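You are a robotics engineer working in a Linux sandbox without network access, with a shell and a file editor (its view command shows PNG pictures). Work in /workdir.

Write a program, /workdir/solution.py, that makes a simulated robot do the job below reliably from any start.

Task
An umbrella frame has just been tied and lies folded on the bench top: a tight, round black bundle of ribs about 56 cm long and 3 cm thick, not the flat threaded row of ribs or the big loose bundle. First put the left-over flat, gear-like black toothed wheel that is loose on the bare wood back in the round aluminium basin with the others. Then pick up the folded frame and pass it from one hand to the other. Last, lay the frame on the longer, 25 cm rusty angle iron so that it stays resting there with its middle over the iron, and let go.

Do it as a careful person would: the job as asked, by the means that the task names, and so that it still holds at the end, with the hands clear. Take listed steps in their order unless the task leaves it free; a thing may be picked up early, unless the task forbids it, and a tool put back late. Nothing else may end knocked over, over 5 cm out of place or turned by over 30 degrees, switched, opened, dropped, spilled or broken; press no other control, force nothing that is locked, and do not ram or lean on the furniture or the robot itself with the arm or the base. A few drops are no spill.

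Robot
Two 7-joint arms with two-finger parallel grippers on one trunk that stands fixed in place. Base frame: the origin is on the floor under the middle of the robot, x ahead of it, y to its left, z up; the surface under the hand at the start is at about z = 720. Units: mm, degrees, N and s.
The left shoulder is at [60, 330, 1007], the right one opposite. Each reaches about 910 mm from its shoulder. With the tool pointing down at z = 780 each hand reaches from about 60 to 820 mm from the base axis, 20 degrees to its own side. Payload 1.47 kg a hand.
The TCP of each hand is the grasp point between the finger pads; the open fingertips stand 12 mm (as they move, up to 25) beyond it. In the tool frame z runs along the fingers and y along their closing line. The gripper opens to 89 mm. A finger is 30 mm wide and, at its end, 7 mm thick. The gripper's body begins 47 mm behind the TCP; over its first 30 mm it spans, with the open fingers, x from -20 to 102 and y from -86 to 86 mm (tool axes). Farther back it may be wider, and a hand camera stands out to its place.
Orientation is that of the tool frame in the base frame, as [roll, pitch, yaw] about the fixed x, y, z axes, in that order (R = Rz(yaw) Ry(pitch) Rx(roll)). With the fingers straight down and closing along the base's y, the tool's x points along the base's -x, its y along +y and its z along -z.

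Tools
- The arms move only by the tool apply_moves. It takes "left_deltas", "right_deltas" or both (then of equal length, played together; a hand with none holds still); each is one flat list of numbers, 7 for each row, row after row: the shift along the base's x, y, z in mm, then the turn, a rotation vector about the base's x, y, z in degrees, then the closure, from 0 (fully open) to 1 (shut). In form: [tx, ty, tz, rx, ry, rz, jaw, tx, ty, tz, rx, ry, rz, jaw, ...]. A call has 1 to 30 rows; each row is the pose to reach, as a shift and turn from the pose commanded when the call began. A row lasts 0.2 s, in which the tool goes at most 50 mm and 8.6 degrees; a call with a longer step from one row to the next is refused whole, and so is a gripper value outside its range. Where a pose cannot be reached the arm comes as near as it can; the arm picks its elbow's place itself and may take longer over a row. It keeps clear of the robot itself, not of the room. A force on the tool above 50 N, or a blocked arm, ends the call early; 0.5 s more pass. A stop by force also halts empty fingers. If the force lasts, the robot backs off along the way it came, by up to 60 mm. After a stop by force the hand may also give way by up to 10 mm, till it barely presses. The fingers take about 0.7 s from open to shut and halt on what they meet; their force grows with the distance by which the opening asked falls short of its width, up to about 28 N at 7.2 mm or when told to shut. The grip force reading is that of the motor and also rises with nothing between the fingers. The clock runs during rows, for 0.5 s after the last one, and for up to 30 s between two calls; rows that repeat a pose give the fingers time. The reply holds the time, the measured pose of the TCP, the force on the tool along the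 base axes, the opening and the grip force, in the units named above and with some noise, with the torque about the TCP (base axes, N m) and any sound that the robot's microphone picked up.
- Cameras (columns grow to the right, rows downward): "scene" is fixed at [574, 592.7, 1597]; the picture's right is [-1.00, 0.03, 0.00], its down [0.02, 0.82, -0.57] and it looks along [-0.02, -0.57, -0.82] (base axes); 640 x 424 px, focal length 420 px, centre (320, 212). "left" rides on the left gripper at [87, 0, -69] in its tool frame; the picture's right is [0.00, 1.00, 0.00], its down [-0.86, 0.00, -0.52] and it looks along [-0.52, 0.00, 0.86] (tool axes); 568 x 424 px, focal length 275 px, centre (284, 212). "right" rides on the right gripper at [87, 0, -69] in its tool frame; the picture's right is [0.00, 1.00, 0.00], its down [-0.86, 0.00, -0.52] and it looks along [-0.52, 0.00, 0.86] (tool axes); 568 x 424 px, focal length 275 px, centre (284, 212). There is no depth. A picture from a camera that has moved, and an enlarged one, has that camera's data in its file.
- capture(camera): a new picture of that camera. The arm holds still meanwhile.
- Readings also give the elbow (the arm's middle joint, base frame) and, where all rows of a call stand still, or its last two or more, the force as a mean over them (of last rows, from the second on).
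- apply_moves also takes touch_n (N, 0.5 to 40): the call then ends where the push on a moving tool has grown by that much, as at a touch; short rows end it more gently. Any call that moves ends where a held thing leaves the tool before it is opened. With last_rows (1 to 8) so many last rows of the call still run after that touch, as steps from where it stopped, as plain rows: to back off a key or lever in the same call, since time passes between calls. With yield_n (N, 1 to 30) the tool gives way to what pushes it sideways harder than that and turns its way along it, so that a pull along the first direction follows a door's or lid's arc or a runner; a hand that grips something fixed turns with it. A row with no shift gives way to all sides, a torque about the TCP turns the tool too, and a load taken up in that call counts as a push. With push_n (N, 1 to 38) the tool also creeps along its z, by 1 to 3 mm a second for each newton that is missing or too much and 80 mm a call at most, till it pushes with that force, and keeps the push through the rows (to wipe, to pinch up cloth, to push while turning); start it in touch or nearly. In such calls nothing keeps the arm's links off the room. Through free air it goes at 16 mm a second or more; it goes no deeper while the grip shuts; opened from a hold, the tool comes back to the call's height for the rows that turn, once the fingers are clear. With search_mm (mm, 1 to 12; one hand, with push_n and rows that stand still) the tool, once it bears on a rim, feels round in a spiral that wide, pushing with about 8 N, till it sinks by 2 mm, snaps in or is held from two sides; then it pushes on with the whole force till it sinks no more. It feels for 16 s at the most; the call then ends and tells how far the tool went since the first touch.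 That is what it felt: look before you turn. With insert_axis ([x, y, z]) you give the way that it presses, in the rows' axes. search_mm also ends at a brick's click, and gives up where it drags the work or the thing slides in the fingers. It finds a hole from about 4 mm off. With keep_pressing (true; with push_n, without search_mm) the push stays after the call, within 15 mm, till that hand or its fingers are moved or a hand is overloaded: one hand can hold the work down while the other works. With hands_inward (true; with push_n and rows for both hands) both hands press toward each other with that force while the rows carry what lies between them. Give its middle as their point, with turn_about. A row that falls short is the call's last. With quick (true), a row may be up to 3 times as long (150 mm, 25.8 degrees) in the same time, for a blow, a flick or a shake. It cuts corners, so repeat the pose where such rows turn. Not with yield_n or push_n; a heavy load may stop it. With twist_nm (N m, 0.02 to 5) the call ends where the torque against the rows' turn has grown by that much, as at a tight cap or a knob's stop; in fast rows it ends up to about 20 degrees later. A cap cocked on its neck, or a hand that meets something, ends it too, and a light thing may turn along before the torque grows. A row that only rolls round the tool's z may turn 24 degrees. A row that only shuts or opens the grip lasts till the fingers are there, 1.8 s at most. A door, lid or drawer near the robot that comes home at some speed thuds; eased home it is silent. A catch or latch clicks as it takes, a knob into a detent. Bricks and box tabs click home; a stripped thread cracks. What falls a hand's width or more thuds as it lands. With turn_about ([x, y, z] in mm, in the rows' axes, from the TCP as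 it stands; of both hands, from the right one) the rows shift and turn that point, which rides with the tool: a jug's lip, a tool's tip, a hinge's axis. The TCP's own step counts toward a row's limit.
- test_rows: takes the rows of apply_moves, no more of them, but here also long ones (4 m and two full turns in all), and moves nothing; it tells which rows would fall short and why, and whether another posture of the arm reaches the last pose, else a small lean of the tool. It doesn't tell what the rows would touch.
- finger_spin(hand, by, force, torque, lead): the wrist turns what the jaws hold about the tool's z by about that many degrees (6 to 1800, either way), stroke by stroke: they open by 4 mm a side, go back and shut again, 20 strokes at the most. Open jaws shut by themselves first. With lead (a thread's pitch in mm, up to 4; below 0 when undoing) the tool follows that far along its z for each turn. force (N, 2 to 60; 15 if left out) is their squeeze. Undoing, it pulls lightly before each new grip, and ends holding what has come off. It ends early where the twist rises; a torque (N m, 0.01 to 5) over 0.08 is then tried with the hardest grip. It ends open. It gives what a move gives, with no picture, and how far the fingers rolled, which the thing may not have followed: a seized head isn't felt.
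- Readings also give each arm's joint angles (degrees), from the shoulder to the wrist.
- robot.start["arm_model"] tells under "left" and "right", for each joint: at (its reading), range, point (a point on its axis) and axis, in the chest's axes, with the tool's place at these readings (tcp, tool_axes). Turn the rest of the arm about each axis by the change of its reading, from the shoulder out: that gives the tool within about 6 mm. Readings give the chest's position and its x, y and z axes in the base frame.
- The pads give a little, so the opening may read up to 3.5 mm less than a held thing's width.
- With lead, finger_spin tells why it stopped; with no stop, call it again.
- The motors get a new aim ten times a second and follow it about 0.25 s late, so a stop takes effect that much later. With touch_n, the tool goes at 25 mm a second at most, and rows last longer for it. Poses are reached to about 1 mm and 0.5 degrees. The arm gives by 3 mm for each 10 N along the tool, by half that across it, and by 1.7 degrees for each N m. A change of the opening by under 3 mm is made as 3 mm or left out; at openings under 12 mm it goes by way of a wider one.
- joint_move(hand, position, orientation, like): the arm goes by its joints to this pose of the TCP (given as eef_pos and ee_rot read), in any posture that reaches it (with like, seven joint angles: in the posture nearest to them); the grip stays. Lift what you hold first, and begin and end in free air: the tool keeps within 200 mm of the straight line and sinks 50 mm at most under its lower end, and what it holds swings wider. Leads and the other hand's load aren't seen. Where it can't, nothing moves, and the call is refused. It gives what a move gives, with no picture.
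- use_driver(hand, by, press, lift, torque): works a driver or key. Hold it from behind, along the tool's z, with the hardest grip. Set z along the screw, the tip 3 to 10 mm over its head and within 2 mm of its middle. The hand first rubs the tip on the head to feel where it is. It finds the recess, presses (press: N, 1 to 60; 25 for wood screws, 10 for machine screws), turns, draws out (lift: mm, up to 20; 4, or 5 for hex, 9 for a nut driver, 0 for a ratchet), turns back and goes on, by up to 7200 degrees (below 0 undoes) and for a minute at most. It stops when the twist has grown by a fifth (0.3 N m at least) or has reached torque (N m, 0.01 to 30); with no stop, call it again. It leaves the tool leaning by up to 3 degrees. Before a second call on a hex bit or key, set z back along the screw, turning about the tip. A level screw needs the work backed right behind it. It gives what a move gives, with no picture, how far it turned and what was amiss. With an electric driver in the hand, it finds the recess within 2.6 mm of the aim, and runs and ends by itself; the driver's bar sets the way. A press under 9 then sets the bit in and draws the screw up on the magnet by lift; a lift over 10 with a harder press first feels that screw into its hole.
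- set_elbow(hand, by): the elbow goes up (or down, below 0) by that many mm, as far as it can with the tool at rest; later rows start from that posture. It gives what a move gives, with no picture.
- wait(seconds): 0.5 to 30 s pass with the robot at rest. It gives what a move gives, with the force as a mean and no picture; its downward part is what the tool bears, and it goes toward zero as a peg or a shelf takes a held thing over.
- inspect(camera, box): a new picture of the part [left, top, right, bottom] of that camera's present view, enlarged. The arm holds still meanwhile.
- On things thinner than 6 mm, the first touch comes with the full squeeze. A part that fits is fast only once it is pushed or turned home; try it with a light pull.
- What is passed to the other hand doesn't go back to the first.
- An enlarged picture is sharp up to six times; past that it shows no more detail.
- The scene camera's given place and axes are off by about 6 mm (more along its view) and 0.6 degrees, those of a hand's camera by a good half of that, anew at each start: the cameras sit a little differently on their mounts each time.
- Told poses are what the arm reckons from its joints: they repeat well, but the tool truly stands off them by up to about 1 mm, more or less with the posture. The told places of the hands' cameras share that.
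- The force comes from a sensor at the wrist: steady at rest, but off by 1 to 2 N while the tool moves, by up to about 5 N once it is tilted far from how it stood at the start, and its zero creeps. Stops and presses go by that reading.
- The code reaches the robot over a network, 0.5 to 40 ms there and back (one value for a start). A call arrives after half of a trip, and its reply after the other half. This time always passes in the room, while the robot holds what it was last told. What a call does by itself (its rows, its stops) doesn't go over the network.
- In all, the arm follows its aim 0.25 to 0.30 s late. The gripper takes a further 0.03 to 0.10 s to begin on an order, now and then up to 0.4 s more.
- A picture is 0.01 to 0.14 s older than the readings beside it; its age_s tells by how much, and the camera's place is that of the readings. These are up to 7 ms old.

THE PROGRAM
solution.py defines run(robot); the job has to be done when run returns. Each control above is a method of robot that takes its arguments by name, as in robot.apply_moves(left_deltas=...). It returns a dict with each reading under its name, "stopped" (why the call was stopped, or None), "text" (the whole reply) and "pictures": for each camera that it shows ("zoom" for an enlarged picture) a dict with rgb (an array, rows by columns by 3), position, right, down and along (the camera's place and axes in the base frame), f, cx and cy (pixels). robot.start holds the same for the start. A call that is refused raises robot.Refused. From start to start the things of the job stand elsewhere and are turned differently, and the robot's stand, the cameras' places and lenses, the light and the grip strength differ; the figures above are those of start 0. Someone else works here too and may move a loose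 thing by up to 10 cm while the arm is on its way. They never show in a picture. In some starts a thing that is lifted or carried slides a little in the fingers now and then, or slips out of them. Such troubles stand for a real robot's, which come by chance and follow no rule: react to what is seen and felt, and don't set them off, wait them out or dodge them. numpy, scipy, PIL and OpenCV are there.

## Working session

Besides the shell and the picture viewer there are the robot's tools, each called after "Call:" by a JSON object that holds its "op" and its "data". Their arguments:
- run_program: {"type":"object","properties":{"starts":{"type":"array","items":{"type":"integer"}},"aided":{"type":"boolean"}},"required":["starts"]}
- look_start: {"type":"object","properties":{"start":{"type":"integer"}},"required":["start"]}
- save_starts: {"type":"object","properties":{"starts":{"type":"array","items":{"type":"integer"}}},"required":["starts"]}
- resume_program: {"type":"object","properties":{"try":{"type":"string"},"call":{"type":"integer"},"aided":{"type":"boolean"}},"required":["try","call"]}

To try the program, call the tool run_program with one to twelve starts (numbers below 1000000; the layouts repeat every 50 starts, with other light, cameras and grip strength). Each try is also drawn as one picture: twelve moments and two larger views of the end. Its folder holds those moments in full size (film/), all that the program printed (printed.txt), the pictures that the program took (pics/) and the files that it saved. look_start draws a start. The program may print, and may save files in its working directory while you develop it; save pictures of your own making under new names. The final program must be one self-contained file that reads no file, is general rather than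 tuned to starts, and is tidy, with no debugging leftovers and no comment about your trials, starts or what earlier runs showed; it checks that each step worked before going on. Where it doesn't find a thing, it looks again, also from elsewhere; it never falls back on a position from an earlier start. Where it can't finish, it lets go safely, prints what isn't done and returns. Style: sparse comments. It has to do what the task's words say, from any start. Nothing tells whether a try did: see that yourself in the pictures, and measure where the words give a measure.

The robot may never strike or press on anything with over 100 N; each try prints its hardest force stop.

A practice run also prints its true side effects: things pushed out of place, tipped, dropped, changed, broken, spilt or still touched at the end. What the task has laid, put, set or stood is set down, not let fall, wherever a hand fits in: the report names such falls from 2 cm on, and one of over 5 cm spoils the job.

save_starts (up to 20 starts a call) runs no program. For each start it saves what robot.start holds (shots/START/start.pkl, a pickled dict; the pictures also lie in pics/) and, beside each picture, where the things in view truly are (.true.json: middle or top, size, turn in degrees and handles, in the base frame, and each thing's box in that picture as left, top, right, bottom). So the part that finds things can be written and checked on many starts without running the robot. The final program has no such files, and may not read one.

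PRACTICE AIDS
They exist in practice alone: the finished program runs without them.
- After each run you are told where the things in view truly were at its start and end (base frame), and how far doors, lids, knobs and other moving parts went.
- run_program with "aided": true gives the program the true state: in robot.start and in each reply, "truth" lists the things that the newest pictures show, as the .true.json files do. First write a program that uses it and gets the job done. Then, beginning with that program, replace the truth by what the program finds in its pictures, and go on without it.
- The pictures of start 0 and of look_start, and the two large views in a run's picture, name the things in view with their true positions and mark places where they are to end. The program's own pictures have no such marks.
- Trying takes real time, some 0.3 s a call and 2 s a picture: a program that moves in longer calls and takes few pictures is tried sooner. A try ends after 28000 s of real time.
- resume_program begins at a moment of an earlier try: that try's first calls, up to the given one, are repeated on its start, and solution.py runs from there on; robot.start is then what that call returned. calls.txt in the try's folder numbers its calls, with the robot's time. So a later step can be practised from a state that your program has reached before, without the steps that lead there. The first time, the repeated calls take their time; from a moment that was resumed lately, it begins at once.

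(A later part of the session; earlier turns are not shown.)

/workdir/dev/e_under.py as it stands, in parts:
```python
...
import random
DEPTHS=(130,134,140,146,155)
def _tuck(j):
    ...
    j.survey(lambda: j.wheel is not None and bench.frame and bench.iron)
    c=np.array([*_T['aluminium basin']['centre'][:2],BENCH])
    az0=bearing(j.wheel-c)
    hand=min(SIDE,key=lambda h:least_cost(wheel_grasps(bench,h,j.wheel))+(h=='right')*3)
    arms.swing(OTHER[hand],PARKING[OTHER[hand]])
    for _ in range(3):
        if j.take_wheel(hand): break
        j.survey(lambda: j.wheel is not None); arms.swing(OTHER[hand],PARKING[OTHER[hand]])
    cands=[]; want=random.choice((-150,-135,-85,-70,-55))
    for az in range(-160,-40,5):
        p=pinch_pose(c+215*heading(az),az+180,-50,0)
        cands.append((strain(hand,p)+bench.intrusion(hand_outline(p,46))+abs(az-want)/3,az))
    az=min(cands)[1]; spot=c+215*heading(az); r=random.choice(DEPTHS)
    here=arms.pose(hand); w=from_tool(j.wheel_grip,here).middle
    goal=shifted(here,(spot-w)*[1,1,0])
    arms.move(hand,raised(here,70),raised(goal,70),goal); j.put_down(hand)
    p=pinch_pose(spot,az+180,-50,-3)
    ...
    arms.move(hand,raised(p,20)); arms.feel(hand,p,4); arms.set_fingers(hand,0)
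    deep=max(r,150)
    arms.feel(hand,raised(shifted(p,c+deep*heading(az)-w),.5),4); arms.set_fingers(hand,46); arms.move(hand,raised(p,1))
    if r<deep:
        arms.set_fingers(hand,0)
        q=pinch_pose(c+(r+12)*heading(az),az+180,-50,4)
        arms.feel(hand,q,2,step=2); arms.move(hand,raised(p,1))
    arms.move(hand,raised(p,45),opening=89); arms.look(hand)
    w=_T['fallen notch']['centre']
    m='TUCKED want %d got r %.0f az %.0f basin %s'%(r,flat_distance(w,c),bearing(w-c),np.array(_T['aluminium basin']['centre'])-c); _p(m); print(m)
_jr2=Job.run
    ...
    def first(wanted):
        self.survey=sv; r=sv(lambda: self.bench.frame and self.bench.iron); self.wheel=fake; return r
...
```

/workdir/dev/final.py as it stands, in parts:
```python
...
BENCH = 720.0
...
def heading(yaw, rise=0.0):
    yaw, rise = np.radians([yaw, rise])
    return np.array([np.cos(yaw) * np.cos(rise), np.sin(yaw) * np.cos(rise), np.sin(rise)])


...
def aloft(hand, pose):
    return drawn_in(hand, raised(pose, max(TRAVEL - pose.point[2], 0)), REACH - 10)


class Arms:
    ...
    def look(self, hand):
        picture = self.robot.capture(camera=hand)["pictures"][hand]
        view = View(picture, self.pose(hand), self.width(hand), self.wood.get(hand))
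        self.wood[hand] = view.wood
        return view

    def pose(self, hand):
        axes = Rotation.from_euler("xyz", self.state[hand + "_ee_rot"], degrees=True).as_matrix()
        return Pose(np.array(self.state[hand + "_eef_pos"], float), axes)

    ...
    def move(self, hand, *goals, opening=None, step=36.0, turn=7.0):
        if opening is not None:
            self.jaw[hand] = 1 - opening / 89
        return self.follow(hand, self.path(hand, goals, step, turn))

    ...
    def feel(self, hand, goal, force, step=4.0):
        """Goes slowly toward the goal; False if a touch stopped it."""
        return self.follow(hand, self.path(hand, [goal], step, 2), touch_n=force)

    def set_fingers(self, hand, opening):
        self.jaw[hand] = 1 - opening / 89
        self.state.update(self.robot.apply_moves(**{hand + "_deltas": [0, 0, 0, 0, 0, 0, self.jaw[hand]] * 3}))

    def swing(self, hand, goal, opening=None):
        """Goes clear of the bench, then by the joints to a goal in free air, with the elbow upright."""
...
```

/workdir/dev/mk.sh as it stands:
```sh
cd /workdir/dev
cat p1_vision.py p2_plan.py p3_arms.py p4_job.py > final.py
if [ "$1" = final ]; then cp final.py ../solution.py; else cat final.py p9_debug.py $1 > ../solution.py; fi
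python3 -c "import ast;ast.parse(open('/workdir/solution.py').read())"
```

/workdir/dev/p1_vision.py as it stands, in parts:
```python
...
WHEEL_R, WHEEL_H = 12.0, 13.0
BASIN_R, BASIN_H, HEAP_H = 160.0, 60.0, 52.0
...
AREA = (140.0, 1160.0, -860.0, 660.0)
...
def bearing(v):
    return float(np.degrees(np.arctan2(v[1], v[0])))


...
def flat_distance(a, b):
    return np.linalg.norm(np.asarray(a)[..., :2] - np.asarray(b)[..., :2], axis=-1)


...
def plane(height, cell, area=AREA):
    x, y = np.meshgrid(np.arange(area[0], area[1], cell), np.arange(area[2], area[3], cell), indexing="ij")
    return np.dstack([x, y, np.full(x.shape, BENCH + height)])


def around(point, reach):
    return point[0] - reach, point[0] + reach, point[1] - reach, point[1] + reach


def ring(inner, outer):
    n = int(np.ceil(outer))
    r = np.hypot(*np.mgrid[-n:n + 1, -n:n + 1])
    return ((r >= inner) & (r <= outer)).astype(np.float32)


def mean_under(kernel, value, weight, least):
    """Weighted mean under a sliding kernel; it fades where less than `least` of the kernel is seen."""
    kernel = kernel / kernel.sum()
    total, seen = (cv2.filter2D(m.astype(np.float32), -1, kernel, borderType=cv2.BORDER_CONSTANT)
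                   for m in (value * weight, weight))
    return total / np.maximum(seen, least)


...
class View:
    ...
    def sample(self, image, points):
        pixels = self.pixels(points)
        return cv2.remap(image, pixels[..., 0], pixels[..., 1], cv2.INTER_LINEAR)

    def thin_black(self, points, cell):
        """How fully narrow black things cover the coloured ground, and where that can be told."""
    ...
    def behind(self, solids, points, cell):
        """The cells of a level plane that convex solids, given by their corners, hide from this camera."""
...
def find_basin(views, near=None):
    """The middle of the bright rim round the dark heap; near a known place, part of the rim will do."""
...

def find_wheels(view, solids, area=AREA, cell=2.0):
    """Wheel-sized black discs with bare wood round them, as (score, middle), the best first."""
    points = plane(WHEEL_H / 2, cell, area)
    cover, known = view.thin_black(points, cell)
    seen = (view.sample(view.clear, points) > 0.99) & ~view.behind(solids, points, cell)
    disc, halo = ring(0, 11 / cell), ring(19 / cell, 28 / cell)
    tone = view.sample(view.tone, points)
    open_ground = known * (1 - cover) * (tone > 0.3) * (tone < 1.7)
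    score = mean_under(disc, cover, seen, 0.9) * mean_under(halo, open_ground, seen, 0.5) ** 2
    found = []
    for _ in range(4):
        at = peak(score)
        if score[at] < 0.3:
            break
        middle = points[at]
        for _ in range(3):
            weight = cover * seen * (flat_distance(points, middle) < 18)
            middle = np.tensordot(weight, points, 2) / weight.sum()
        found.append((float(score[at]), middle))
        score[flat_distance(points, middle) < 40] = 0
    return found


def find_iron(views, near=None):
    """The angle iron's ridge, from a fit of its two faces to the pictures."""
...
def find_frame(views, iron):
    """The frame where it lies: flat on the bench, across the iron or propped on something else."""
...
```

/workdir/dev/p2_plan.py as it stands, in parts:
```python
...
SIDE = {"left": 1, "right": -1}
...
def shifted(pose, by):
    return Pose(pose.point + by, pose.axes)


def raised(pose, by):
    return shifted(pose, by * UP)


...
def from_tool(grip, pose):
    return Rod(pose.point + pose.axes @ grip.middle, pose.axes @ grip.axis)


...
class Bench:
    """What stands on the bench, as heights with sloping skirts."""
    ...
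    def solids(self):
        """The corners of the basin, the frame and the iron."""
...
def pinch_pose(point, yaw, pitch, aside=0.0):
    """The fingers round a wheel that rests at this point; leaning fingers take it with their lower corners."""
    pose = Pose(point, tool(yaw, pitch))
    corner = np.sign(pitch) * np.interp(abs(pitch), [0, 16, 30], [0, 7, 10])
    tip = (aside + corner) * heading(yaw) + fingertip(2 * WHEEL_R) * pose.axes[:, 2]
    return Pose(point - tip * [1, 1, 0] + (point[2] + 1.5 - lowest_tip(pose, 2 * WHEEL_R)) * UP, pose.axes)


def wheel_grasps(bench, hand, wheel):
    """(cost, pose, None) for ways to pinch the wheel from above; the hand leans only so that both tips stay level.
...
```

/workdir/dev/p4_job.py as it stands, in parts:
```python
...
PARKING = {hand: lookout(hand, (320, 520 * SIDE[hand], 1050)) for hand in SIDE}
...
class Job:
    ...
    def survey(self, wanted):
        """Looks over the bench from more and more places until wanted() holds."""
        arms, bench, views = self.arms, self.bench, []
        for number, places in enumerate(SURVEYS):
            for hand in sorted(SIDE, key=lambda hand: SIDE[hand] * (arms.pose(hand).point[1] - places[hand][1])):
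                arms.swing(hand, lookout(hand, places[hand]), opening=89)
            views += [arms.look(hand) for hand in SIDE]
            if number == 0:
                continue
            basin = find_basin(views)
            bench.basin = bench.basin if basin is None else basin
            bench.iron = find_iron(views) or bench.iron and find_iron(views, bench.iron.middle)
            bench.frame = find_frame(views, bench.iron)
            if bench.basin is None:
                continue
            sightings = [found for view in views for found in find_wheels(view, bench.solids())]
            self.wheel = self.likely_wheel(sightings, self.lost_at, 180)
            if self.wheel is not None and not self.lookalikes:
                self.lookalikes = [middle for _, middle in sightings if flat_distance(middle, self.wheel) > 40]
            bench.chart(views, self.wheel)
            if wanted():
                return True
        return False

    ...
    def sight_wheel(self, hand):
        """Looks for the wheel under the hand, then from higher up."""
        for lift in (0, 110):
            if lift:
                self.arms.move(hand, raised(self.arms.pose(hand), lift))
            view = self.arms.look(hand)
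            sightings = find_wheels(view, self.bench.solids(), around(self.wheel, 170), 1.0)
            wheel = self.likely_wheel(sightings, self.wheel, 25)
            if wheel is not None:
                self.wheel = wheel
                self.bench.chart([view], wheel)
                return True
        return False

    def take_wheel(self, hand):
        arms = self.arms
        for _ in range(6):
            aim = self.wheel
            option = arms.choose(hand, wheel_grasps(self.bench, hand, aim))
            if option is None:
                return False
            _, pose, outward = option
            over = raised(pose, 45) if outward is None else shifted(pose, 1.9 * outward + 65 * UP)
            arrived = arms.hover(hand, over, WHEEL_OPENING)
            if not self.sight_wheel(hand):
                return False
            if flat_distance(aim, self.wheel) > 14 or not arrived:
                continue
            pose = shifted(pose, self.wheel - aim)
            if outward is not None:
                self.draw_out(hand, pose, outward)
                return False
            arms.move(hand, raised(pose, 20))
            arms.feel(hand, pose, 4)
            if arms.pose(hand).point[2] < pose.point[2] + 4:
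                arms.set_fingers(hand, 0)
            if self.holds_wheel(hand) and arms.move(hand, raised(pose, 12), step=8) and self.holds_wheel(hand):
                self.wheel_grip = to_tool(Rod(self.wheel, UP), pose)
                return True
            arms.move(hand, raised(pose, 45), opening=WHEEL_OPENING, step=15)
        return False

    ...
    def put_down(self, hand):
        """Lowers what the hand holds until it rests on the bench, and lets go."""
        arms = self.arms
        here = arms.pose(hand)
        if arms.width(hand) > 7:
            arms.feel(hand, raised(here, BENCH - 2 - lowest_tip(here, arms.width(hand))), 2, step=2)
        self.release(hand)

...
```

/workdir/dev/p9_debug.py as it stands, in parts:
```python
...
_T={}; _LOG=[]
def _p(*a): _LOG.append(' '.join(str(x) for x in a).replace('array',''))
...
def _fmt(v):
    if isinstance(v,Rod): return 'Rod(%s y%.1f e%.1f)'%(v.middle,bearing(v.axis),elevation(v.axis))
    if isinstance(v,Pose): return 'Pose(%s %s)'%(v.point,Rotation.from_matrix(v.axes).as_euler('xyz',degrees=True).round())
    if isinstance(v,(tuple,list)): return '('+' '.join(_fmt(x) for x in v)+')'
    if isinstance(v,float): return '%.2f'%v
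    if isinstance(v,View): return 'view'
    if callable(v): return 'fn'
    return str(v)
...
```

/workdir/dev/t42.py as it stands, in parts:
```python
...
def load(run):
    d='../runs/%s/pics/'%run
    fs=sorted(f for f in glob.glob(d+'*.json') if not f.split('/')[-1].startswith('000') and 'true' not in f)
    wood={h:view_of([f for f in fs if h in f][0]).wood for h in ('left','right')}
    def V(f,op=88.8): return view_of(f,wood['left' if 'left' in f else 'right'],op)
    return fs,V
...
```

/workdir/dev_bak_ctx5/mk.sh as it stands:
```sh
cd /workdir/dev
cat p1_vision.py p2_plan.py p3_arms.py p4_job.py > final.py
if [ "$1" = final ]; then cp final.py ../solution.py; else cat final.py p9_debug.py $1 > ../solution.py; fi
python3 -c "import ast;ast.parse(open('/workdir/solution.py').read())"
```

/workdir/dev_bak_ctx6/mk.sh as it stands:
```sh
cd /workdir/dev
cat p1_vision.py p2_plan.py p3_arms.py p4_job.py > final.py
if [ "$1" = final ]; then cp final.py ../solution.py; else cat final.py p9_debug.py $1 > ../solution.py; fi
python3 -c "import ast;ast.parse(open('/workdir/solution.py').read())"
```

View /workdir/dev/v37.png

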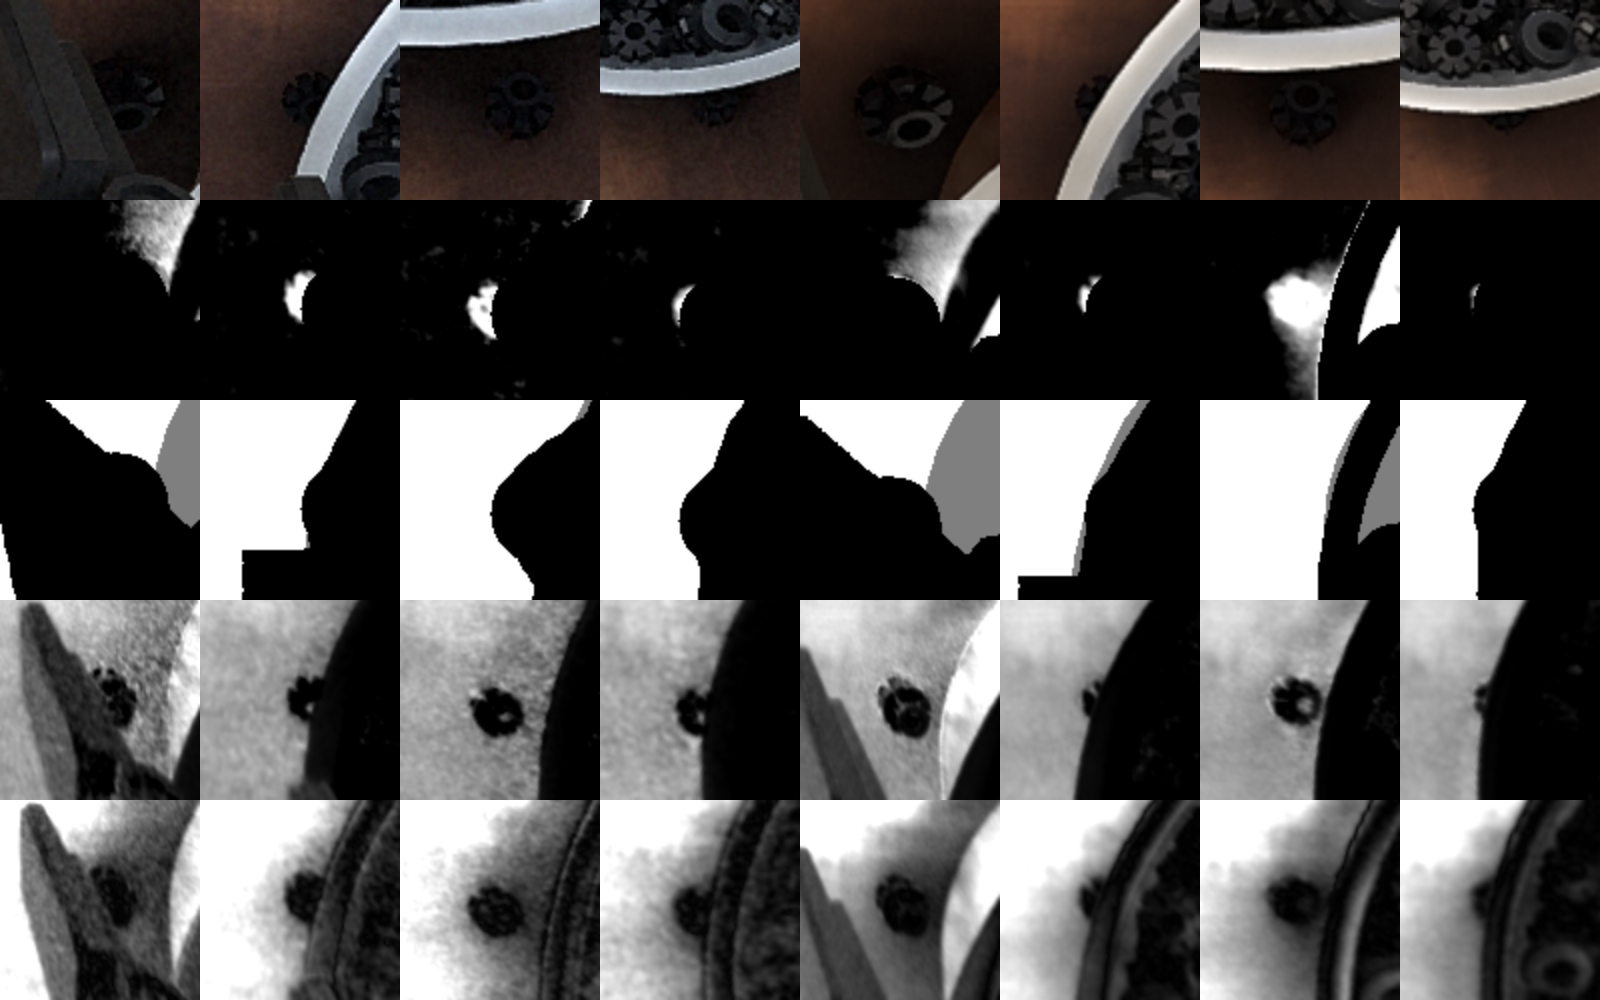

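```bash
cd /workdir/dev; python3 - <<'E'
p=open('p1_vision.py').read()
old=p[p.index('def find_wheels'):p.index('    score = mean_under(disc, cover')]
new='''def find_wheels(view, bench, area=AREA, cell=2.0):
    """Wheel-sized black discs with bare wood round them, as (score, middle), the best first."""
    points = plane(WHEEL_H / 2, cell, area)
    cover, known = view.thin_black(points, cell)
    tone = view.sample(view.tone, points)
    # In the basin's shadow only the hue tells wood from black.
    shade = flat_distance(points, bench.basin) < BASIN_R + 10
    cover = np.where(shade, np.clip((0.75 - tone) / 0.4, 0, 1) * (view.sample(view.light, points) < 0.6), cover)
    seen = (view.sample(view.clear, points) > 0.99) & ~view.behind(bench.solids(), points, cell)
    disc, halo = ring(0, 11 / cell), ring(19 / cell, 28 / cell)
    open_ground = np.maximum(known, shade) * (1 - cover) * (tone > 0.3) * (tone < 1.7)
'''
p=p.replace(old,new); open('p1_vision.py','w').write(p)
p=open('p4_job.py').read()
p=p.replace("find_wheels(view, bench.solids())","find_wheels(view, bench)").replace("find_wheels(view, self.bench.solids(), ","find_wheels(view, self.bench, ")
open('p4_job.py','w').write(p)
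E
sh mk.sh e_under.py
cat > t44.py <<'E'
exec(open('t42.py').read().split("if __name__=='__main__':\n    ims")[0])
from multiprocessing import Pool
def one(a):
    run,w=a
    fs,V=load(run); views=[V(f) for f in fs[:4]]
    b=Bench(); b.basin=find_basin(views); b.iron=find_iron(views); b.frame=find_frame(views,b.iron)
    hits,false=[],[]
    for f in fs:
        v=V(f); near=v.position[2]<1090
        if near: v=V(f,46)
        if w is None and near and flat_distance(v.position,b.basin)<130: continue
        for s,m in find_wheels(v,b,around(b.basin,230),1.0 if near else 2.0):
            if flat_distance(m,b.basin)>185: continue
            if w is not None and flat_distance(m,w)<14: hits.append('%s%s %.2f d%.0f'%(f.split('/')[-1][:5],'N' if near else '',s,flat_distance(m,w)))
            elif s>0.4: false.append('%s%s %.2f r%.0f az%.0f'%(f.split('/')[-1][:5],'N' if near else '',s,flat_distance(m,b.basin),bearing(m-b.basin)))
    return run,hits[:14],false[:8]
C=[('043_start28',(540,110,726.5)),('043_start4',(577,121,726.5)),('042_start28',(516,117,726.5)),('042_start4',(564,119,726.5)),('042_start8',(613,167,726.5)),('038_start37',(543,166,726.5))]
C+=[(d.split('/')[-1],None) for d in sorted(glob.glob('../runs/03[478]_start*')) if not d.endswith('38_start37')]
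cv2.setNumThreads(1)
with Pool(4) as P:
    for run,h,f in P.map(one,C):
        if h or f: print(run,h,'FALSE',f)
E
time python3 t44.py
```

```text
043_start28 ['047_lN 0.56 d4', '065_lN 0.74 d2', '079_l 0.51 d2', '085_r 0.73 d2', '091_lN 0.80 d6', '093_lN 0.62 d5', '107_l 0.59 d3', '113_r 0.71 d2'] FALSE []
043_start4 ['087_r 0.37 d2', '093_lN 0.87 d2', '115_r 0.39 d2'] FALSE []
042_start28 ['047_lN 0.35 d8', '062_l 0.35 d3', '068_r 0.61 d1'] FALSE []
042_start4 ['047_lN 0.36 d8', '068_r 0.71 d3'] FALSE []
042_start8 ['070_lN 0.59 d6', '079_l 0.32 d9', '089_l 0.84 d6', '103_l 0.36 d9', '112_l 0.85 d6', '135_l 0.82 d6', '157_l 0.84 d6', '169_l 0.34 d9', '178_l 0.75 d5', '191_l 0.35 d9', '199_l 0.86 d6', '212_l 0.42 d9', '220_l 0.83 d5'] FALSE ['042_lN 0.65 r150 az-111', '047_l 0.72 r152 az-108', '059_lN 0.74 r150 az-111']
038_start37 ['021_lN 0.61 d8', '024_lN 0.70 d3', '029_l 0.43 d4', '039_l 0.54 d5', '050_l 0.49 d5', '061_l 0.40 d4', '072_l 0.50 d5', '083_l 0.51 d4', '094_l 0.48 d4'] FALSE []
034_start206 [] FALSE ['060_r 0.50 r129 az-89', '060_r 0.40 r161 az-18']
034_start210 [] FALSE ['063_r 0.45 r123 az-167']
037_start201 [] FALSE ['039_lN 0.52 r162 az-27']
037_start205 [] FALSE ['061_r 0.42 r181 az-97']
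037_start213 [] FALSE ['068_r 0.41 r128 az-158']
037_start215 [] FALSE ['062_r 0.42 r127 az-160']
038_start32 [] FALSE ['061_r 0.48 r128 az-155']
038_start33 [] FALSE ['061_r 0.45 r128 az-152']
038_start38 [] FALSE ['061_r 0.45 r125 az-169']
038_start39 [] FALSE ['014_lN 0.99 r176 az-69', '014_lN 0.44 r159 az-25', '019_lN 0.91 r166 az-68', '066_r 0.48 r123 az-170']
real	1m2.994s
user	2m1.191s
sys	0m1.755s
```

```bash
cd /workdir/dev; python3 - <<'E'
p=open('p1_vision.py').read()
old=p[p.index('    tone = view.sample(view.tone, points)\n    # In the basin'):p.index('    score = mean_under(disc, cover')]
new='''    tone, light = view.sample(view.tone, points), view.sample(view.light, points)
    # In the basin's shadow only the hue tells wood from black.
    shade = flat_distance(points, bench.basin) < BASIN_R + 10
    cover = np.where(shade, np.clip((0.75 - tone) / 0.4, 0, 1), cover)
    rim = shade & (light > 0.45) & (tone < 0.75)
    seen = (view.sample(view.clear, points) > 0.99) & ~rim & ~view.behind(bench.solids(), points, cell)
    disc, halo = ring(0, 11 / cell), ring(19 / cell, 28 / cell)
    open_ground = np.maximum(known, shade) * (1 - cover) * (tone > 0.3) * (tone < 1.7)
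'''
p=p.replace(old,new); open('p1_vision.py','w').write(p)
E
sh mk.sh e_under.py; python3 t44.py | cut -c1-330
```

```text
043_start28 ['047_lN 0.76 d4', '065_lN 0.74 d2', '079_l 0.51 d2', '085_r 0.87 d2', '091_lN 0.80 d6', '093_lN 0.83 d5', '107_l 0.59 d3', '113_r 0.87 d1'] FALSE []
043_start4 ['087_r 0.37 d2', '093_lN 0.91 d2', '115_r 0.39 d2'] FALSE []
042_start28 ['047_lN 0.47 d8', '062_l 0.35 d3', '068_r 0.82 d1'] FALSE []
042_start4 ['047_lN 0.38 d9', '068_r 0.71 d3'] FALSE []
042_start8 ['070_lN 0.59 d6', '079_l 0.32 d9', '089_l 0.84 d6', '103_l 0.37 d9', '112_l 0.85 d6', '135_l 0.83 d6', '157_l 0.85 d6', '169_l 0.31 d9', '178_l 0.75 d5', '191_l 0.35 d9', '199_l 0.86 d6', '212_l 0.43 d10', '220_l 0.83 d5'] FALSE ['042_lN 0.65 r150 az-111', '047_l 0.73 r152 az-108', '059_lN 0.74 r150 az-111']
038_start37 ['021_lN 0.61 d8', '024_lN 0.76 d3', '029_l 0.43 d4', '039_l 0.54 d5', '050_l 0.49 d5', '061_l 0.40 d4', '072_l 0.50 d5', '083_l 0.51 d4', '094_l 0.48 d4'] FALSE []
034_start206 [] FALSE ['060_r 0.41 r161 az-18']
034_start210 [] FALSE ['063_r 0.64 r126 az-163']
034_start216 [] FALSE ['060_r 0.51 r136 az-145']
037_start201 [] FALSE ['039_lN 0.52 r162 az-27']
037_start204 [] FALSE ['062_r 0.52 r125 az-159']
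037_start205 [] FALSE ['061_r 0.40 r123 az-158']
037_start213 [] FALSE ['068_r 0.56 r131 az-156']
037_start215 [] FALSE ['062_r 0.51 r134 az-156']
038_start33 [] FALSE ['061_r 0.42 r128 az-156']
038_start38 [] FALSE ['061_r 0.57 r129 az-164']
038_start39 [] FALSE ['014_lN 0.99 r176 az-69', '014_lN 0.46 r159 az-26', '019_lN 0.91 r166 az-68', '066_r 0.55 r125 az-166']
```

```bash
cd /workdir/dev; python3 - <<'E'
p=open('p4_job.py').read()
p=p.replace("pose = shifted(pose, self.wheel - aim)","pose = shifted(pose, (self.wheel - aim) * [1, 1, 0])")
open('p4_job.py','w').write(p)
e=open('e_under.py').read()
old=e[e.index("    cands=[]"):e.index("    w=_T['fallen notch']['centre']\n")]
new='''    want,r=PLAN[tuple(np.round(_S.start['truth'][0]['centre']))] if 0 else PLAN.get((round(c[0]),round(c[1])),(-100,140))
    cands=[]
    for az in range(-160,-40,5):
        for h in SIDE:
            cands+=[(cost+abs(az-want),az,h,p,o) for cost,p,o in wheel_grasps(bench,h,c+max(r,150)*heading(az)) if o is not None]
    cost,az,h2,p,out=min(cands,key=lambda x:x[0]); target=c+max(r,150)*heading(az); spot=target+out
    _p('tuck plan',cost,az,h2,_fmt(p))
    here=arms.pose(hand); w=from_tool(j.wheel_grip,here).middle
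    goal=shifted(here,(spot-w)*[1,1,0])
    arms.move(hand,raised(here,70),raised(goal,70),goal); j.put_down(hand)
    if h2!=hand: arms.swing(hand,PARKING[hand]); hand=h2
    yaw=bearing(-out); p=pinch_pose(spot,yaw,-50,-3)
    arms.swing(hand,aloft(hand,p)); arms.move(hand,raised(p,45),opening=46); arms.look(hand)
    w=np.array([*_T['fallen notch']['centre'][:2],BENCH])
    p=pinch_pose(w,yaw,-50,-3)
    arms.move(hand,raised(p,20)); arms.feel(hand,p,4); arms.set_fingers(hand,0)
    arms.feel(hand,raised(shifted(p,target-w),.5),4); arms.set_fingers(hand,46); arms.move(hand,raised(p,1))
    if r<150:
        arms.set_fingers(hand,0)
        q=pinch_pose(target+(138-r)*heading(yaw),yaw,-50,4)
        arms.feel(hand,q,2,step=2); arms.move(hand,raised(p,1))
    arms.move(hand,raised(p,45),opening=89); arms.look(hand)
'''
e=e.replace(old,new).replace("PLAN[tuple(np.round(_S.start['truth'][0]['centre']))] if 0 else ","")
e=e.replace("DEPTHS=(130,134,140,146,155)","PLAN={(550,248):(-70,140),(600,248):(-100,130),(650,298):(-140,145),(600,298):(-65,160),(650,248):(-70,150),(600,198):(-150,140),(550,198):(-55,150)}")
open('e_under.py','w').write(e)
E
sh mk.sh e_under.py
```

```text
(no output)
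```

Call:
{"op": "run_program", "data": {"starts": [28,4,8,13,29,26], "aided": true}}

```text
start 28: the program ran to its end; ended at 175 s after 105 calls; force stops 0; side effects: none; picture: runs/044_start28/film.png
truly, at the start (base frame, mm): fallen notch middle [658.0, 42.0, 726.0], turned -39.0 degrees; aluminium basin middle [550.0, 248.0, 750.0], turned -90.0 degrees; folded umbrella frame middle [390.0, -170.0, 733.0], turned -90.0 degrees; angle iron rest middle [622.0, -192.0, 734.0], turned 149.0 degrees; yellow long-shanked nippers middle [375.0, 326.0, 725.0], turned -107.0 degrees; threaded umbrella rib middle [287.0, 172.0, 722.0], turned 95.0 degrees; threaded umbrella rib middle [282.0, 171.0, 722.0], turned 95.0 degrees; threaded umbrella rib middle [277.0, 171.0, 722.0], turned 95.0 degrees; threaded umbrella rib middle [272.0, 171.0, 722.0], turned 95.0 degrees; threaded umbrella rib middle [268.0, 170.0, 722.0], turned 95.0 degrees; handle of the yellow long-shanked nippers middle [345.0, 331.0, 725.0], turned to 15.0 degrees (shut 0.0, open 15.0); threaded umbrella rib middle [263.0, 170.0, 722.0], turned 95.0 degrees; threaded umbrella rib middle [258.0, 169.0, 722.0], turned 95.0 degrees; threaded umbrella rib middle [253.0, 169.0, 722.0], turned 95.0 degrees; stretcher middle [275.0, 315.0, 724.0], turned to -0.0 degrees (shut 0.0, open 165.0); stretcher middle [270.0, 315.0, 724.0], turned to -0.0 degrees (shut 0.0, open 165.0)
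truly, at the end (base frame, mm): fallen notch middle [545.0, 175.0, 775.0], turned -7.0 degrees; aluminium basin middle [553.0, 270.0, 750.0], turned -88.0 degrees; folded umbrella frame middle [390.0, -170.0, 733.0], turned -90.0 degrees; angle iron rest middle [622.0, -192.0, 734.0], turned 149.0 degrees; microfibre cloth middle [882.0, -282.0, 723.0], its own corners [[783.0, -179.0, 725.0], [778.0, -376.0, 723.0], [976.0, -382.0, 723.0], [981.0, -185.0, 724.0]], 100% lying open; threaded umbrella rib middle [287.0, 172.0, 722.0], turned 95.0 degrees
truly, parts that move: handle of the yellow long-shanked nippers turns from 0 (shut) to 15 (open) degrees: 15 at the start, 15 to 15 on the way, 15 at the end; stretcher turns from 0 (shut) to 165 (open) degrees: -0 at the start, -0 to -0 on the way, -0 at the end; stretcher turns from 0 (shut) to 165 (open) degrees: -0 at the start, -0 to -0 on the way, -0 at the end; stretcher turns from 0 (shut) to 165 (open) degrees: -0 at the start, -0 to -0 on the way, -0 at the end; stretcher turns from 0 (shut) to 165 (open) degrees: -0 at the start, -0 to -0 on the way, -0 at the end; stretcher turns from 0 (shut) to 165 (open) degrees: -0 at the start, -0 to -0 on the way, -0 at the end; stretcher turns from 0 (shut) to 165 (open) degrees: -0 at the start, -0 to -0 on the way, -0 at the end; stretcher turns from 0 (shut) to 165 (open) degrees: -0 at the start, -0 to -0 on the way, -0 at the end
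TUCKED want 140 got r 138 az -70 basin [ 0.  0. 30.]
wheel r 95 z 775
END across 100.6 along 210.2 z 733 skew 31 tilt 0 wheel r 95 z 775

start 4: the program ran to its end; ended at 186 s after 114 calls; force stops 0; side effects: none; picture: runs/044_start4/film.png
truly, at the start (base frame, mm): fallen notch middle [587.0, -14.0, 726.0], turned 177.0 degrees; aluminium basin middle [600.0, 248.0, 750.0], turned -90.0 degrees; folded umbrella frame middle [440.0, -170.0, 733.0], turned -90.0 degrees; angle iron rest middle [662.0, -274.0, 734.0], turned 160.0 degrees; threaded umbrella rib middle [337.0, 172.0, 722.0], turned 95.0 degrees; threaded umbrella rib middle [332.0, 171.0, 722.0], turned 95.0 degrees; threaded umbrella rib middle [327.0, 171.0, 722.0], turned 95.0 degrees; threaded umbrella rib middle [322.0, 171.0, 722.0], turned 95.0 degrees; threaded umbrella rib middle [318.0, 170.0, 722.0], turned 95.0 degrees; threaded umbrella rib middle [313.0, 170.0, 722.0], turned 95.0 degrees; threaded umbrella rib middle [308.0, 169.0, 722.0], turned 95.0 degrees; threaded umbrella rib middle [303.0, 169.0, 722.0], turned 95.0 degrees; stretcher middle [325.0, 315.0, 724.0], turned to -0.0 degrees (shut 0.0, open 165.0); stretcher middle [320.0, 315.0, 724.0], turned to -0.0 degrees (shut 0.0, open 165.0); yellow long-shanked nippers middle [425.0, 326.0, 725.0], turned -107.0 degrees; stretcher middle [315.0, 315.0, 724.0], turned to -0.0 degrees (shut 0.0, open 165.0)
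truly, at the end (base frame, mm): fallen notch middle [582.0, 141.0, 780.0], turned 34.0 degrees; aluminium basin middle [600.0, 248.0, 750.0], turned -90.0 degrees; folded umbrella frame middle [440.0, -170.0, 733.0], turned -90.0 degrees; angle iron rest middle [662.0, -274.0, 734.0], turned 160.0 degrees; yellow long-shanked nippers middle [425.0, 326.0, 725.0], turned -107.0 degrees; threaded umbrella rib middle [337.0, 172.0, 722.0], turned 95.0 degrees; threaded umbrella rib middle [332.0, 171.0, 722.0], turned 95.0 degrees; handle of the yellow long-shanked nippers middle [395.0, 331.0, 725.0], turned to 15.0 degrees (shut 0.0, open 15.0); threaded umbrella rib middle [327.0, 171.0, 722.0], turned 95.0 degrees; threaded umbrella rib middle [322.0, 171.0, 722.0], turned 95.0 degrees; threaded umbrella rib middle [318.0, 170.0, 722.0], turned 95.0 degrees; threaded umbrella rib middle [313.0, 170.0, 722.0], turned 95.0 degrees; threaded umbrella rib middle [308.0, 169.0, 722.0], turned 95.0 degrees; threaded umbrella rib middle [303.0, 169.0, 722.0], turned 95.0 degrees
truly, parts that move: stretcher turns from 0 (shut) to 165 (open) degrees: -0 at the start, -0 to -0 on the way, -0 at the end; stretcher turns from 0 (shut) to 165 (open) degrees: -0 at the start, -0 to -0 on the way, -0 at the end; stretcher turns from 0 (shut) to 165 (open) degrees: -0 at the start, -0 to -0 on the way, -0 at the end; stretcher turns from 0 (shut) to 165 (open) degrees: -0 at the start, -0 to -0 on the way, -0 at the end; handle of the yellow long-shanked nippers turns from 0 (shut) to 15 (open) degrees: 15 at the start, 15 to 15 on the way, 15 at the end; stretcher turns from 0 (shut) to 165 (open) degrees: -0 at the start, -0 to -0 on the way, -0 at the end; stretcher turns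 from 0 (shut) to 165 (open) degrees: -0 at the start, -0 to -0 on the way, -0 at the end; stretcher turns from 0 (shut) to 165 (open) degrees: -0 at the start, -0 to -0 on the way, -0 at the end
TUCKED want 130 got r 219 az -91 basin [ 0.  0. 30.]
wheel r 109 z 780
END across -21.8 along 244.2 z 733 skew 20 tilt 0 wheel r 109 z 780

start 8: the program ran to its end; ended at 208 s after 121 calls; force stops 0; side effects: none; picture: runs/044_start8/film.png
truly, at the start (base frame, mm): fallen notch middle [822.0, 105.0, 726.0], turned -81.0 degrees; aluminium basin middle [650.0, 298.0, 750.0], turned -90.0 degrees; folded umbrella frame middle [490.0, -120.0, 733.0], turned -90.0 degrees; angle iron rest middle [642.0, -208.0, 734.0], turned 36.0 degrees; threaded umbrella rib middle [387.0, 222.0, 722.0], turned 95.0 degrees; threaded umbrella rib middle [382.0, 221.0, 722.0], turned 95.0 degrees; threaded umbrella rib middle [377.0, 221.0, 722.0], turned 95.0 degrees; threaded umbrella rib middle [372.0, 221.0, 722.0], turned 95.0 degrees; threaded umbrella rib middle [368.0, 220.0, 722.0], turned 95.0 degrees; threaded umbrella rib middle [363.0, 220.0, 722.0], turned 95.0 degrees; threaded umbrella rib middle [358.0, 219.0, 722.0], turned 95.0 degrees; threaded umbrella rib middle [353.0, 219.0, 722.0], turned 95.0 degrees; stretcher middle [375.0, 365.0, 724.0], turned to -0.0 degrees (shut 0.0, open 165.0); yellow long-shanked nippers middle [475.0, 376.0, 725.0], turned -107.0 degrees; stretcher middle [370.0, 365.0, 724.0], turned to -0.0 degrees (shut 0.0, open 165.0); stretcher middle [365.0, 365.0, 724.0], turned to -0.0 degrees (shut 0.0, open 165.0)
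truly, at the end (base frame, mm): fallen notch middle [659.0, 244.0, 779.0], turned -102.0 degrees; aluminium basin middle [665.0, 302.0, 750.0], turned -88.0 degrees; folded umbrella frame middle [491.0, -120.0, 733.0], turned -89.0 degrees; angle iron rest middle [642.0, -208.0, 734.0], turned 36.0 degrees; threaded umbrella rib middle [387.0, 222.0, 722.0], turned 95.0 degrees; threaded umbrella rib middle [382.0, 221.0, 722.0], turned 95.0 degrees; threaded umbrella rib middle [377.0, 221.0, 722.0], turned 95.0 degrees; threaded umbrella rib middle [372.0, 221.0, 722.0], turned 95.0 degrees; threaded umbrella rib middle [368.0, 220.0, 722.0], turned 95.0 degrees; threaded umbrella rib middle [363.0, 220.0, 722.0], turned 95.0 degrees; yellow long-shanked nippers middle [475.0, 376.0, 725.0], turned -107.0 degrees; threaded umbrella rib middle [358.0, 219.0, 722.0], turned 95.0 degrees; threaded umbrella rib middle [353.0, 219.0, 722.0], turned 95.0 degrees; handle of the yellow long-shanked nippers middle [445.0, 381.0, 725.0], turned to 15.0 degrees (shut 0.0, open 15.0); stretcher middle [375.0, 365.0, 724.0], turned to -0.0 degrees (shut 0.0, open 165.0); stretcher middle [370.0, 365.0, 724.0], turned to -0.0 degrees (shut 0.0, open 165.0)
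truly, parts that move: stretcher turns from 0 (shut) to 165 (open) degrees: -0 at the start, -0 to -0 on the way, -0 at the end; stretcher turns from 0 (shut) to 165 (open) degrees: -0 at the start, -0 to -0 on the way, -0 at the end; stretcher turns from 0 (shut) to 165 (open) degrees: -0 at the start, -0 to -0 on the way, -0 at the end; handle of the yellow long-shanked nippers turns from 0 (shut) to 15 (open) degrees: 15 at the start, 15 to 15 on the way, 15 at the end; stretcher turns from 0 (shut) to 165 (open) degrees: -0 at the start, -0 to -0 on the way, -0 at the end
TUCKED want 145 got r 146 az -138 basin [ 2.  1. 30.]
wheel r 58 z 779
END across 159.9 along -70.4 z 733 skew -35 tilt 0 wheel r 58 z 779

start 13: the program ran to its end; ended at 201 s after 125 calls; force stops 0; side effects: none; picture: runs/044_start13/film.png
truly, at the start (base frame, mm): fallen notch middle [645.0, 29.0, 726.0], turned 168.0 degrees; aluminium basin middle [600.0, 298.0, 750.0], turned -90.0 degrees; folded umbrella frame middle [440.0, -120.0, 733.0], turned -90.0 degrees; angle iron rest middle [782.0, -54.0, 734.0], turned -8.0 degrees; threaded umbrella rib middle [337.0, 222.0, 722.0], turned 95.0 degrees; threaded umbrella rib middle [332.0, 221.0, 722.0], turned 95.0 degrees; threaded umbrella rib middle [327.0, 221.0, 722.0], turned 95.0 degrees; threaded umbrella rib middle [322.0, 221.0, 722.0], turned 95.0 degrees; threaded umbrella rib middle [318.0, 220.0, 722.0], turned 95.0 degrees; threaded umbrella rib middle [313.0, 220.0, 722.0], turned 95.0 degrees; threaded umbrella rib middle [308.0, 219.0, 722.0], turned 95.0 degrees; threaded umbrella rib middle [303.0, 219.0, 722.0], turned 95.0 degrees; yellow long-shanked nippers middle [425.0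, 376.0, 725.0], turned -107.0 degrees; handle of the yellow long-shanked nippers middle [395.0, 381.0, 725.0], turned to 15.0 degrees (shut 0.0, open 15.0); stretcher middle [325.0, 365.0, 724.0], turned to -0.0 degrees (shut 0.0, open 165.0); stretcher middle [320.0, 365.0, 724.0], turned to -0.0 degrees (shut 0.0, open 165.0)
truly, at the end (base frame, mm): fallen notch middle [589.0, 204.0, 778.0], turned 178.0 degrees; aluminium basin middle [600.0, 298.0, 750.0], turned -90.0 degrees; folded umbrella frame middle [440.0, -120.0, 733.0], turned -90.0 degrees; angle iron rest middle [782.0, -54.0, 734.0], turned -8.0 degrees; threaded umbrella rib middle [337.0, 222.0, 722.0], turned 95.0 degrees; threaded umbrella rib middle [332.0, 221.0, 722.0], turned 95.0 degrees; threaded umbrella rib middle [327.0, 221.0, 722.0], turned 95.0 degrees; threaded umbrella rib middle [322.0, 221.0, 722.0], turned 95.0 degrees; threaded umbrella rib middle [318.0, 220.0, 722.0], turned 95.0 degrees; threaded umbrella rib middle [313.0, 220.0, 722.0], turned 95.0 degrees; threaded umbrella rib middle [308.0, 219.0, 722.0], turned 95.0 degrees; threaded umbrella rib middle [303.0, 219.0, 722.0], turned 95.0 degrees; handle of the yellow long-shanked nippers middle [395.0, 381.0, 725.0], turned to 15.0 degrees (shut 0.0, open 15.0)
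truly, parts that move: handle of the yellow long-shanked nippers turns from 0 (shut) to 15 (open) degrees: 15 at the start, 15 to 15 on the way, 15 at the end; stretcher turns from 0 (shut) to 165 (open) degrees: -0 at the start, -0 to -0 on the way, -0 at the end; stretcher turns from 0 (shut) to 165 (open) degrees: -0 at the start, -0 to -0 on the way, -0 at the end; stretcher turns from 0 (shut) to 165 (open) degrees: -0 at the start, -0 to -0 on the way, -0 at the end; stretcher turns from 0 (shut) to 165 (open) degrees: -0 at the start, -0 to -0 on the way, -0 at the end; stretcher turns from 0 (shut) to 165 (open) degrees: -0 at the start, -0 to -0 on the way, -0 at the end; stretcher turns from 0 (shut) to 165 (open) degrees: -0 at the start, -0 to -0 on the way, -0 at the end; stretcher turns from 0 (shut) to 165 (open) degrees: -0 at the start, -0 to -0 on the way, -0 at the end
TUCKED want 160 got r 160 az -66 basin [ 0.  0. 30.]
wheel r 95 z 778
END across -113.0 along -329.5 z 733 skew 8 tilt 0 wheel r 95 z 778

start 29: the program ran to its end; ended at 178 s after 111 calls; force stops 0; side effects: none; picture: runs/044_start29/film.png
truly, at the start (base frame, mm): fallen notch middle [685.0, -12.0, 726.0], turned -147.0 degrees; aluminium basin middle [650.0, 248.0, 750.0], turned -90.0 degrees; folded umbrella frame middle [490.0, -170.0, 733.0], turned -90.0 degrees; angle iron rest middle [724.0, -217.0, 734.0], turned 102.0 degrees; threaded umbrella rib middle [387.0, 172.0, 722.0], turned 95.0 degrees; threaded umbrella rib middle [382.0, 171.0, 722.0], turned 95.0 degrees; threaded umbrella rib middle [377.0, 171.0, 722.0], turned 95.0 degrees; threaded umbrella rib middle [372.0, 171.0, 722.0], turned 95.0 degrees; threaded umbrella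 rib middle [368.0, 170.0, 722.0], turned 95.0 degrees; threaded umbrella rib middle [363.0, 170.0, 722.0], turned 95.0 degrees; threaded umbrella rib middle [358.0, 169.0, 722.0], turned 95.0 degrees; threaded umbrella rib middle [353.0, 169.0, 722.0], turned 95.0 degrees; stretcher middle [375.0, 315.0, 724.0], turned to -0.0 degrees (shut 0.0, open 165.0); stretcher middle [370.0, 315.0, 724.0], turned to -0.0 degrees (shut 0.0, open 165.0); stretcher middle [365.0, 315.0, 724.0], turned to -0.0 degrees (shut 0.0, open 165.0); stretcher middle [360.0, 314.0, 724.0], turned to -0.0 degrees (shut 0.0, open 165.0)
truly, at the end (base frame, mm): fallen notch middle [639.0, 152.0, 778.0], turned -142.0 degrees; aluminium basin middle [650.0, 248.0, 750.0], turned -90.0 degrees; folded umbrella frame middle [490.0, -170.0, 733.0], turned -90.0 degrees; angle iron rest middle [724.0, -217.0, 734.0], turned 102.0 degrees; yellow long-shanked nippers middle [475.0, 326.0, 725.0], turned -107.0 degrees; threaded umbrella rib middle [387.0, 172.0, 722.0], turned 95.0 degrees; threaded umbrella rib middle [382.0, 171.0, 722.0], turned 95.0 degrees; threaded umbrella rib middle [377.0, 171.0, 722.0], turned 95.0 degrees; threaded umbrella rib middle [372.0, 171.0, 722.0], turned 95.0 degrees; threaded umbrella rib middle [368.0, 170.0, 722.0], turned 95.0 degrees; threaded umbrella rib middle [363.0, 170.0, 722.0], turned 95.0 degrees; handle of the yellow long-shanked nippers middle [445.0, 331.0, 725.0], turned to 15.0 degrees (shut 0.0, open 15.0); threaded umbrella rib middle [358.0, 169.0, 722.0], turned 95.0 degrees; threaded umbrella rib middle [353.0, 169.0, 722.0], turned 95.0 degrees; stretcher middle [375.0, 315.0, 724.0], turned to -0.0 degrees (shut 0.0, open 165.0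); stretcher middle [370.0, 315.0, 724.0], turned to -0.0 degrees (shut 0.0, open 165.0)
truly, parts that move: stretcher turns from 0 (shut) to 165 (open) degrees: -0 at the start, -0 to -0 on the way, -0 at the end; stretcher turns from 0 (shut) to 165 (open) degrees: -0 at the start, -0 to -0 on the way, -0 at the end; stretcher turns from 0 (shut) to 165 (open) degrees: -0 at the start, -0 to -0 on the way, -0 at the end; stretcher turns from 0 (shut) to 165 (open) degrees: -0 at the start, -0 to -0 on the way, -0 at the end; stretcher turns from 0 (shut) to 165 (open) degrees: -0 at the start, -0 to -0 on the way, -0 at the end; stretcher turns from 0 (shut) to 165 (open) degrees: -0 at the start, -0 to -0 on the way, -0 at the end; stretcher turns from 0 (shut) to 165 (open) degrees: -0 at the start, -0 to -0 on the way, -0 at the end; stretcher turns from 0 (shut) to 165 (open) degrees: -0 at the start, -0 to -0 on the way, -0 at the end
TUCKED want 150 got r 147 az -70 basin [ 0.  0. 30.]
wheel r 97 z 778
END across 219.1 along 94.6 z 733 skew 78 tilt 0 wheel r 97 z 778

start 26: the program ran to its end; ended at 173 s after 103 calls; force stops 0; side effects: none; picture: runs/044_start26/film.png
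truly, at the start (base frame, mm): fallen notch middle [519.0, -106.0, 726.0], turned -118.0 degrees; aluminium basin middle [600.0, 198.0, 750.0], turned -90.0 degrees; folded umbrella frame middle [440.0, -220.0, 733.0], turned -90.0 degrees; angle iron rest middle [637.0, -463.0, 734.0], turned -168.0 degrees; threaded umbrella rib middle [337.0, 122.0, 722.0], turned 95.0 degrees; threaded umbrella rib middle [332.0, 121.0, 722.0], turned 95.0 degrees; threaded umbrella rib middle [327.0, 121.0, 722.0], turned 95.0 degrees; threaded umbrella rib middle [322.0, 121.0, 722.0], turned 95.0 degrees; threaded umbrella rib middle [318.0, 120.0, 722.0], turned 95.0 degrees; threaded umbrella rib middle [313.0, 120.0, 722.0], turned 95.0 degrees; threaded umbrella rib middle [308.0, 119.0, 722.0], turned 95.0 degrees; threaded umbrella rib middle [303.0, 119.0, 722.0], turned 95.0 degrees; yellow long-shanked nippers middle [425.0, 276.0, 725.0], turned -107.0 degrees; stretcher middle [325.0, 265.0, 724.0], turned to -0.0 degrees (shut 0.0, open 165.0); stretcher middle [320.0, 265.0, 724.0], turned to -0.0 degrees (shut 0.0, open 165.0); stretcher middle [315.0, 265.0, 724.0], turned to -0.0 degrees (shut 0.0, open 165.0)
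truly, at the end (base frame, mm): fallen notch middle [598.0, 106.0, 778.0], turned -102.0 degrees; aluminium basin middle [608.0, 199.0, 750.0], turned -89.0 degrees; folded umbrella frame middle [440.0, -220.0, 733.0], turned -90.0 degrees; angle iron rest middle [637.0, -463.0, 734.0], turned -168.0 degrees; yellow long-shanked nippers middle [425.0, 276.0, 725.0], turned -107.0 degrees; handle of the yellow long-shanked nippers middle [395.0, 281.0, 725.0], turned to 15.0 degrees (shut 0.0, open 15.0); threaded umbrella rib middle [337.0, 122.0, 722.0], turned 95.0 degrees; threaded umbrella rib middle [332.0, 121.0, 722.0], turned 95.0 degrees; threaded umbrella rib middle [327.0, 121.0, 722.0], turned 95.0 degrees; threaded umbrella rib middle [322.0, 121.0, 722.0], turned 95.0 degrees; threaded umbrella rib middle [318.0, 120.0, 722.0], turned 95.0 degrees; threaded umbrella rib middle [313.0, 120.0, 722.0], turned 95.0 degrees; threaded umbrella rib middle [308.0, 119.0, 722.0], turned 95.0 degrees; stretcher middle [325.0, 265.0, 724.0], turned to -0.0 degrees (shut 0.0, open 165.0); threaded umbrella rib middle [303.0, 119.0, 722.0], turned 95.0 degrees; stretcher middle [320.0, 265.0, 724.0], turned to -0.0 degrees (shut 0.0, open 165.0)
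truly, parts that move: stretcher turns from 0 (shut) to 165 (open) degrees: -0 at the start, -0 to -0 on the way, -0 at the end; stretcher turns from 0 (shut) to 165 (open) degrees: -0 at the start, -0 to -0 on the way, -0 at the end; stretcher turns from 0 (shut) to 165 (open) degrees: -0 at the start, -0 to -0 on the way, -0 at the end; stretcher turns from 0 (shut) to 165 (open) degrees: -0 at the start, -0 to -0 on the way, -0 at the end; handle of the yellow long-shanked nippers turns from 0 (shut) to 15 (open) degrees: 15 at the start, 15 to 15 on the way, 15 at the end; spare end of the tie wire of the set turns from -130 (shut) to 130 (open) degrees: -0 at the start, -0 to -0 on the way, -0 at the end; spare end of the tie wire of the set turns from -130 (shut) to 130 (open) degrees: 0 at the start, 0 to 0 on the way, 0 at the end; stretcher turns from 0 (shut) to 165 (open) degrees: -0 at the start, -0 to -0 on the way, -0 at the end
TUCKED want 140 got r 139 az -149 basin [ 0.  0. 30.]
wheel r 94 z 778
END across -278.6 along 142.2 z 733 skew -12 tilt 0 wheel r 94 z 778
```

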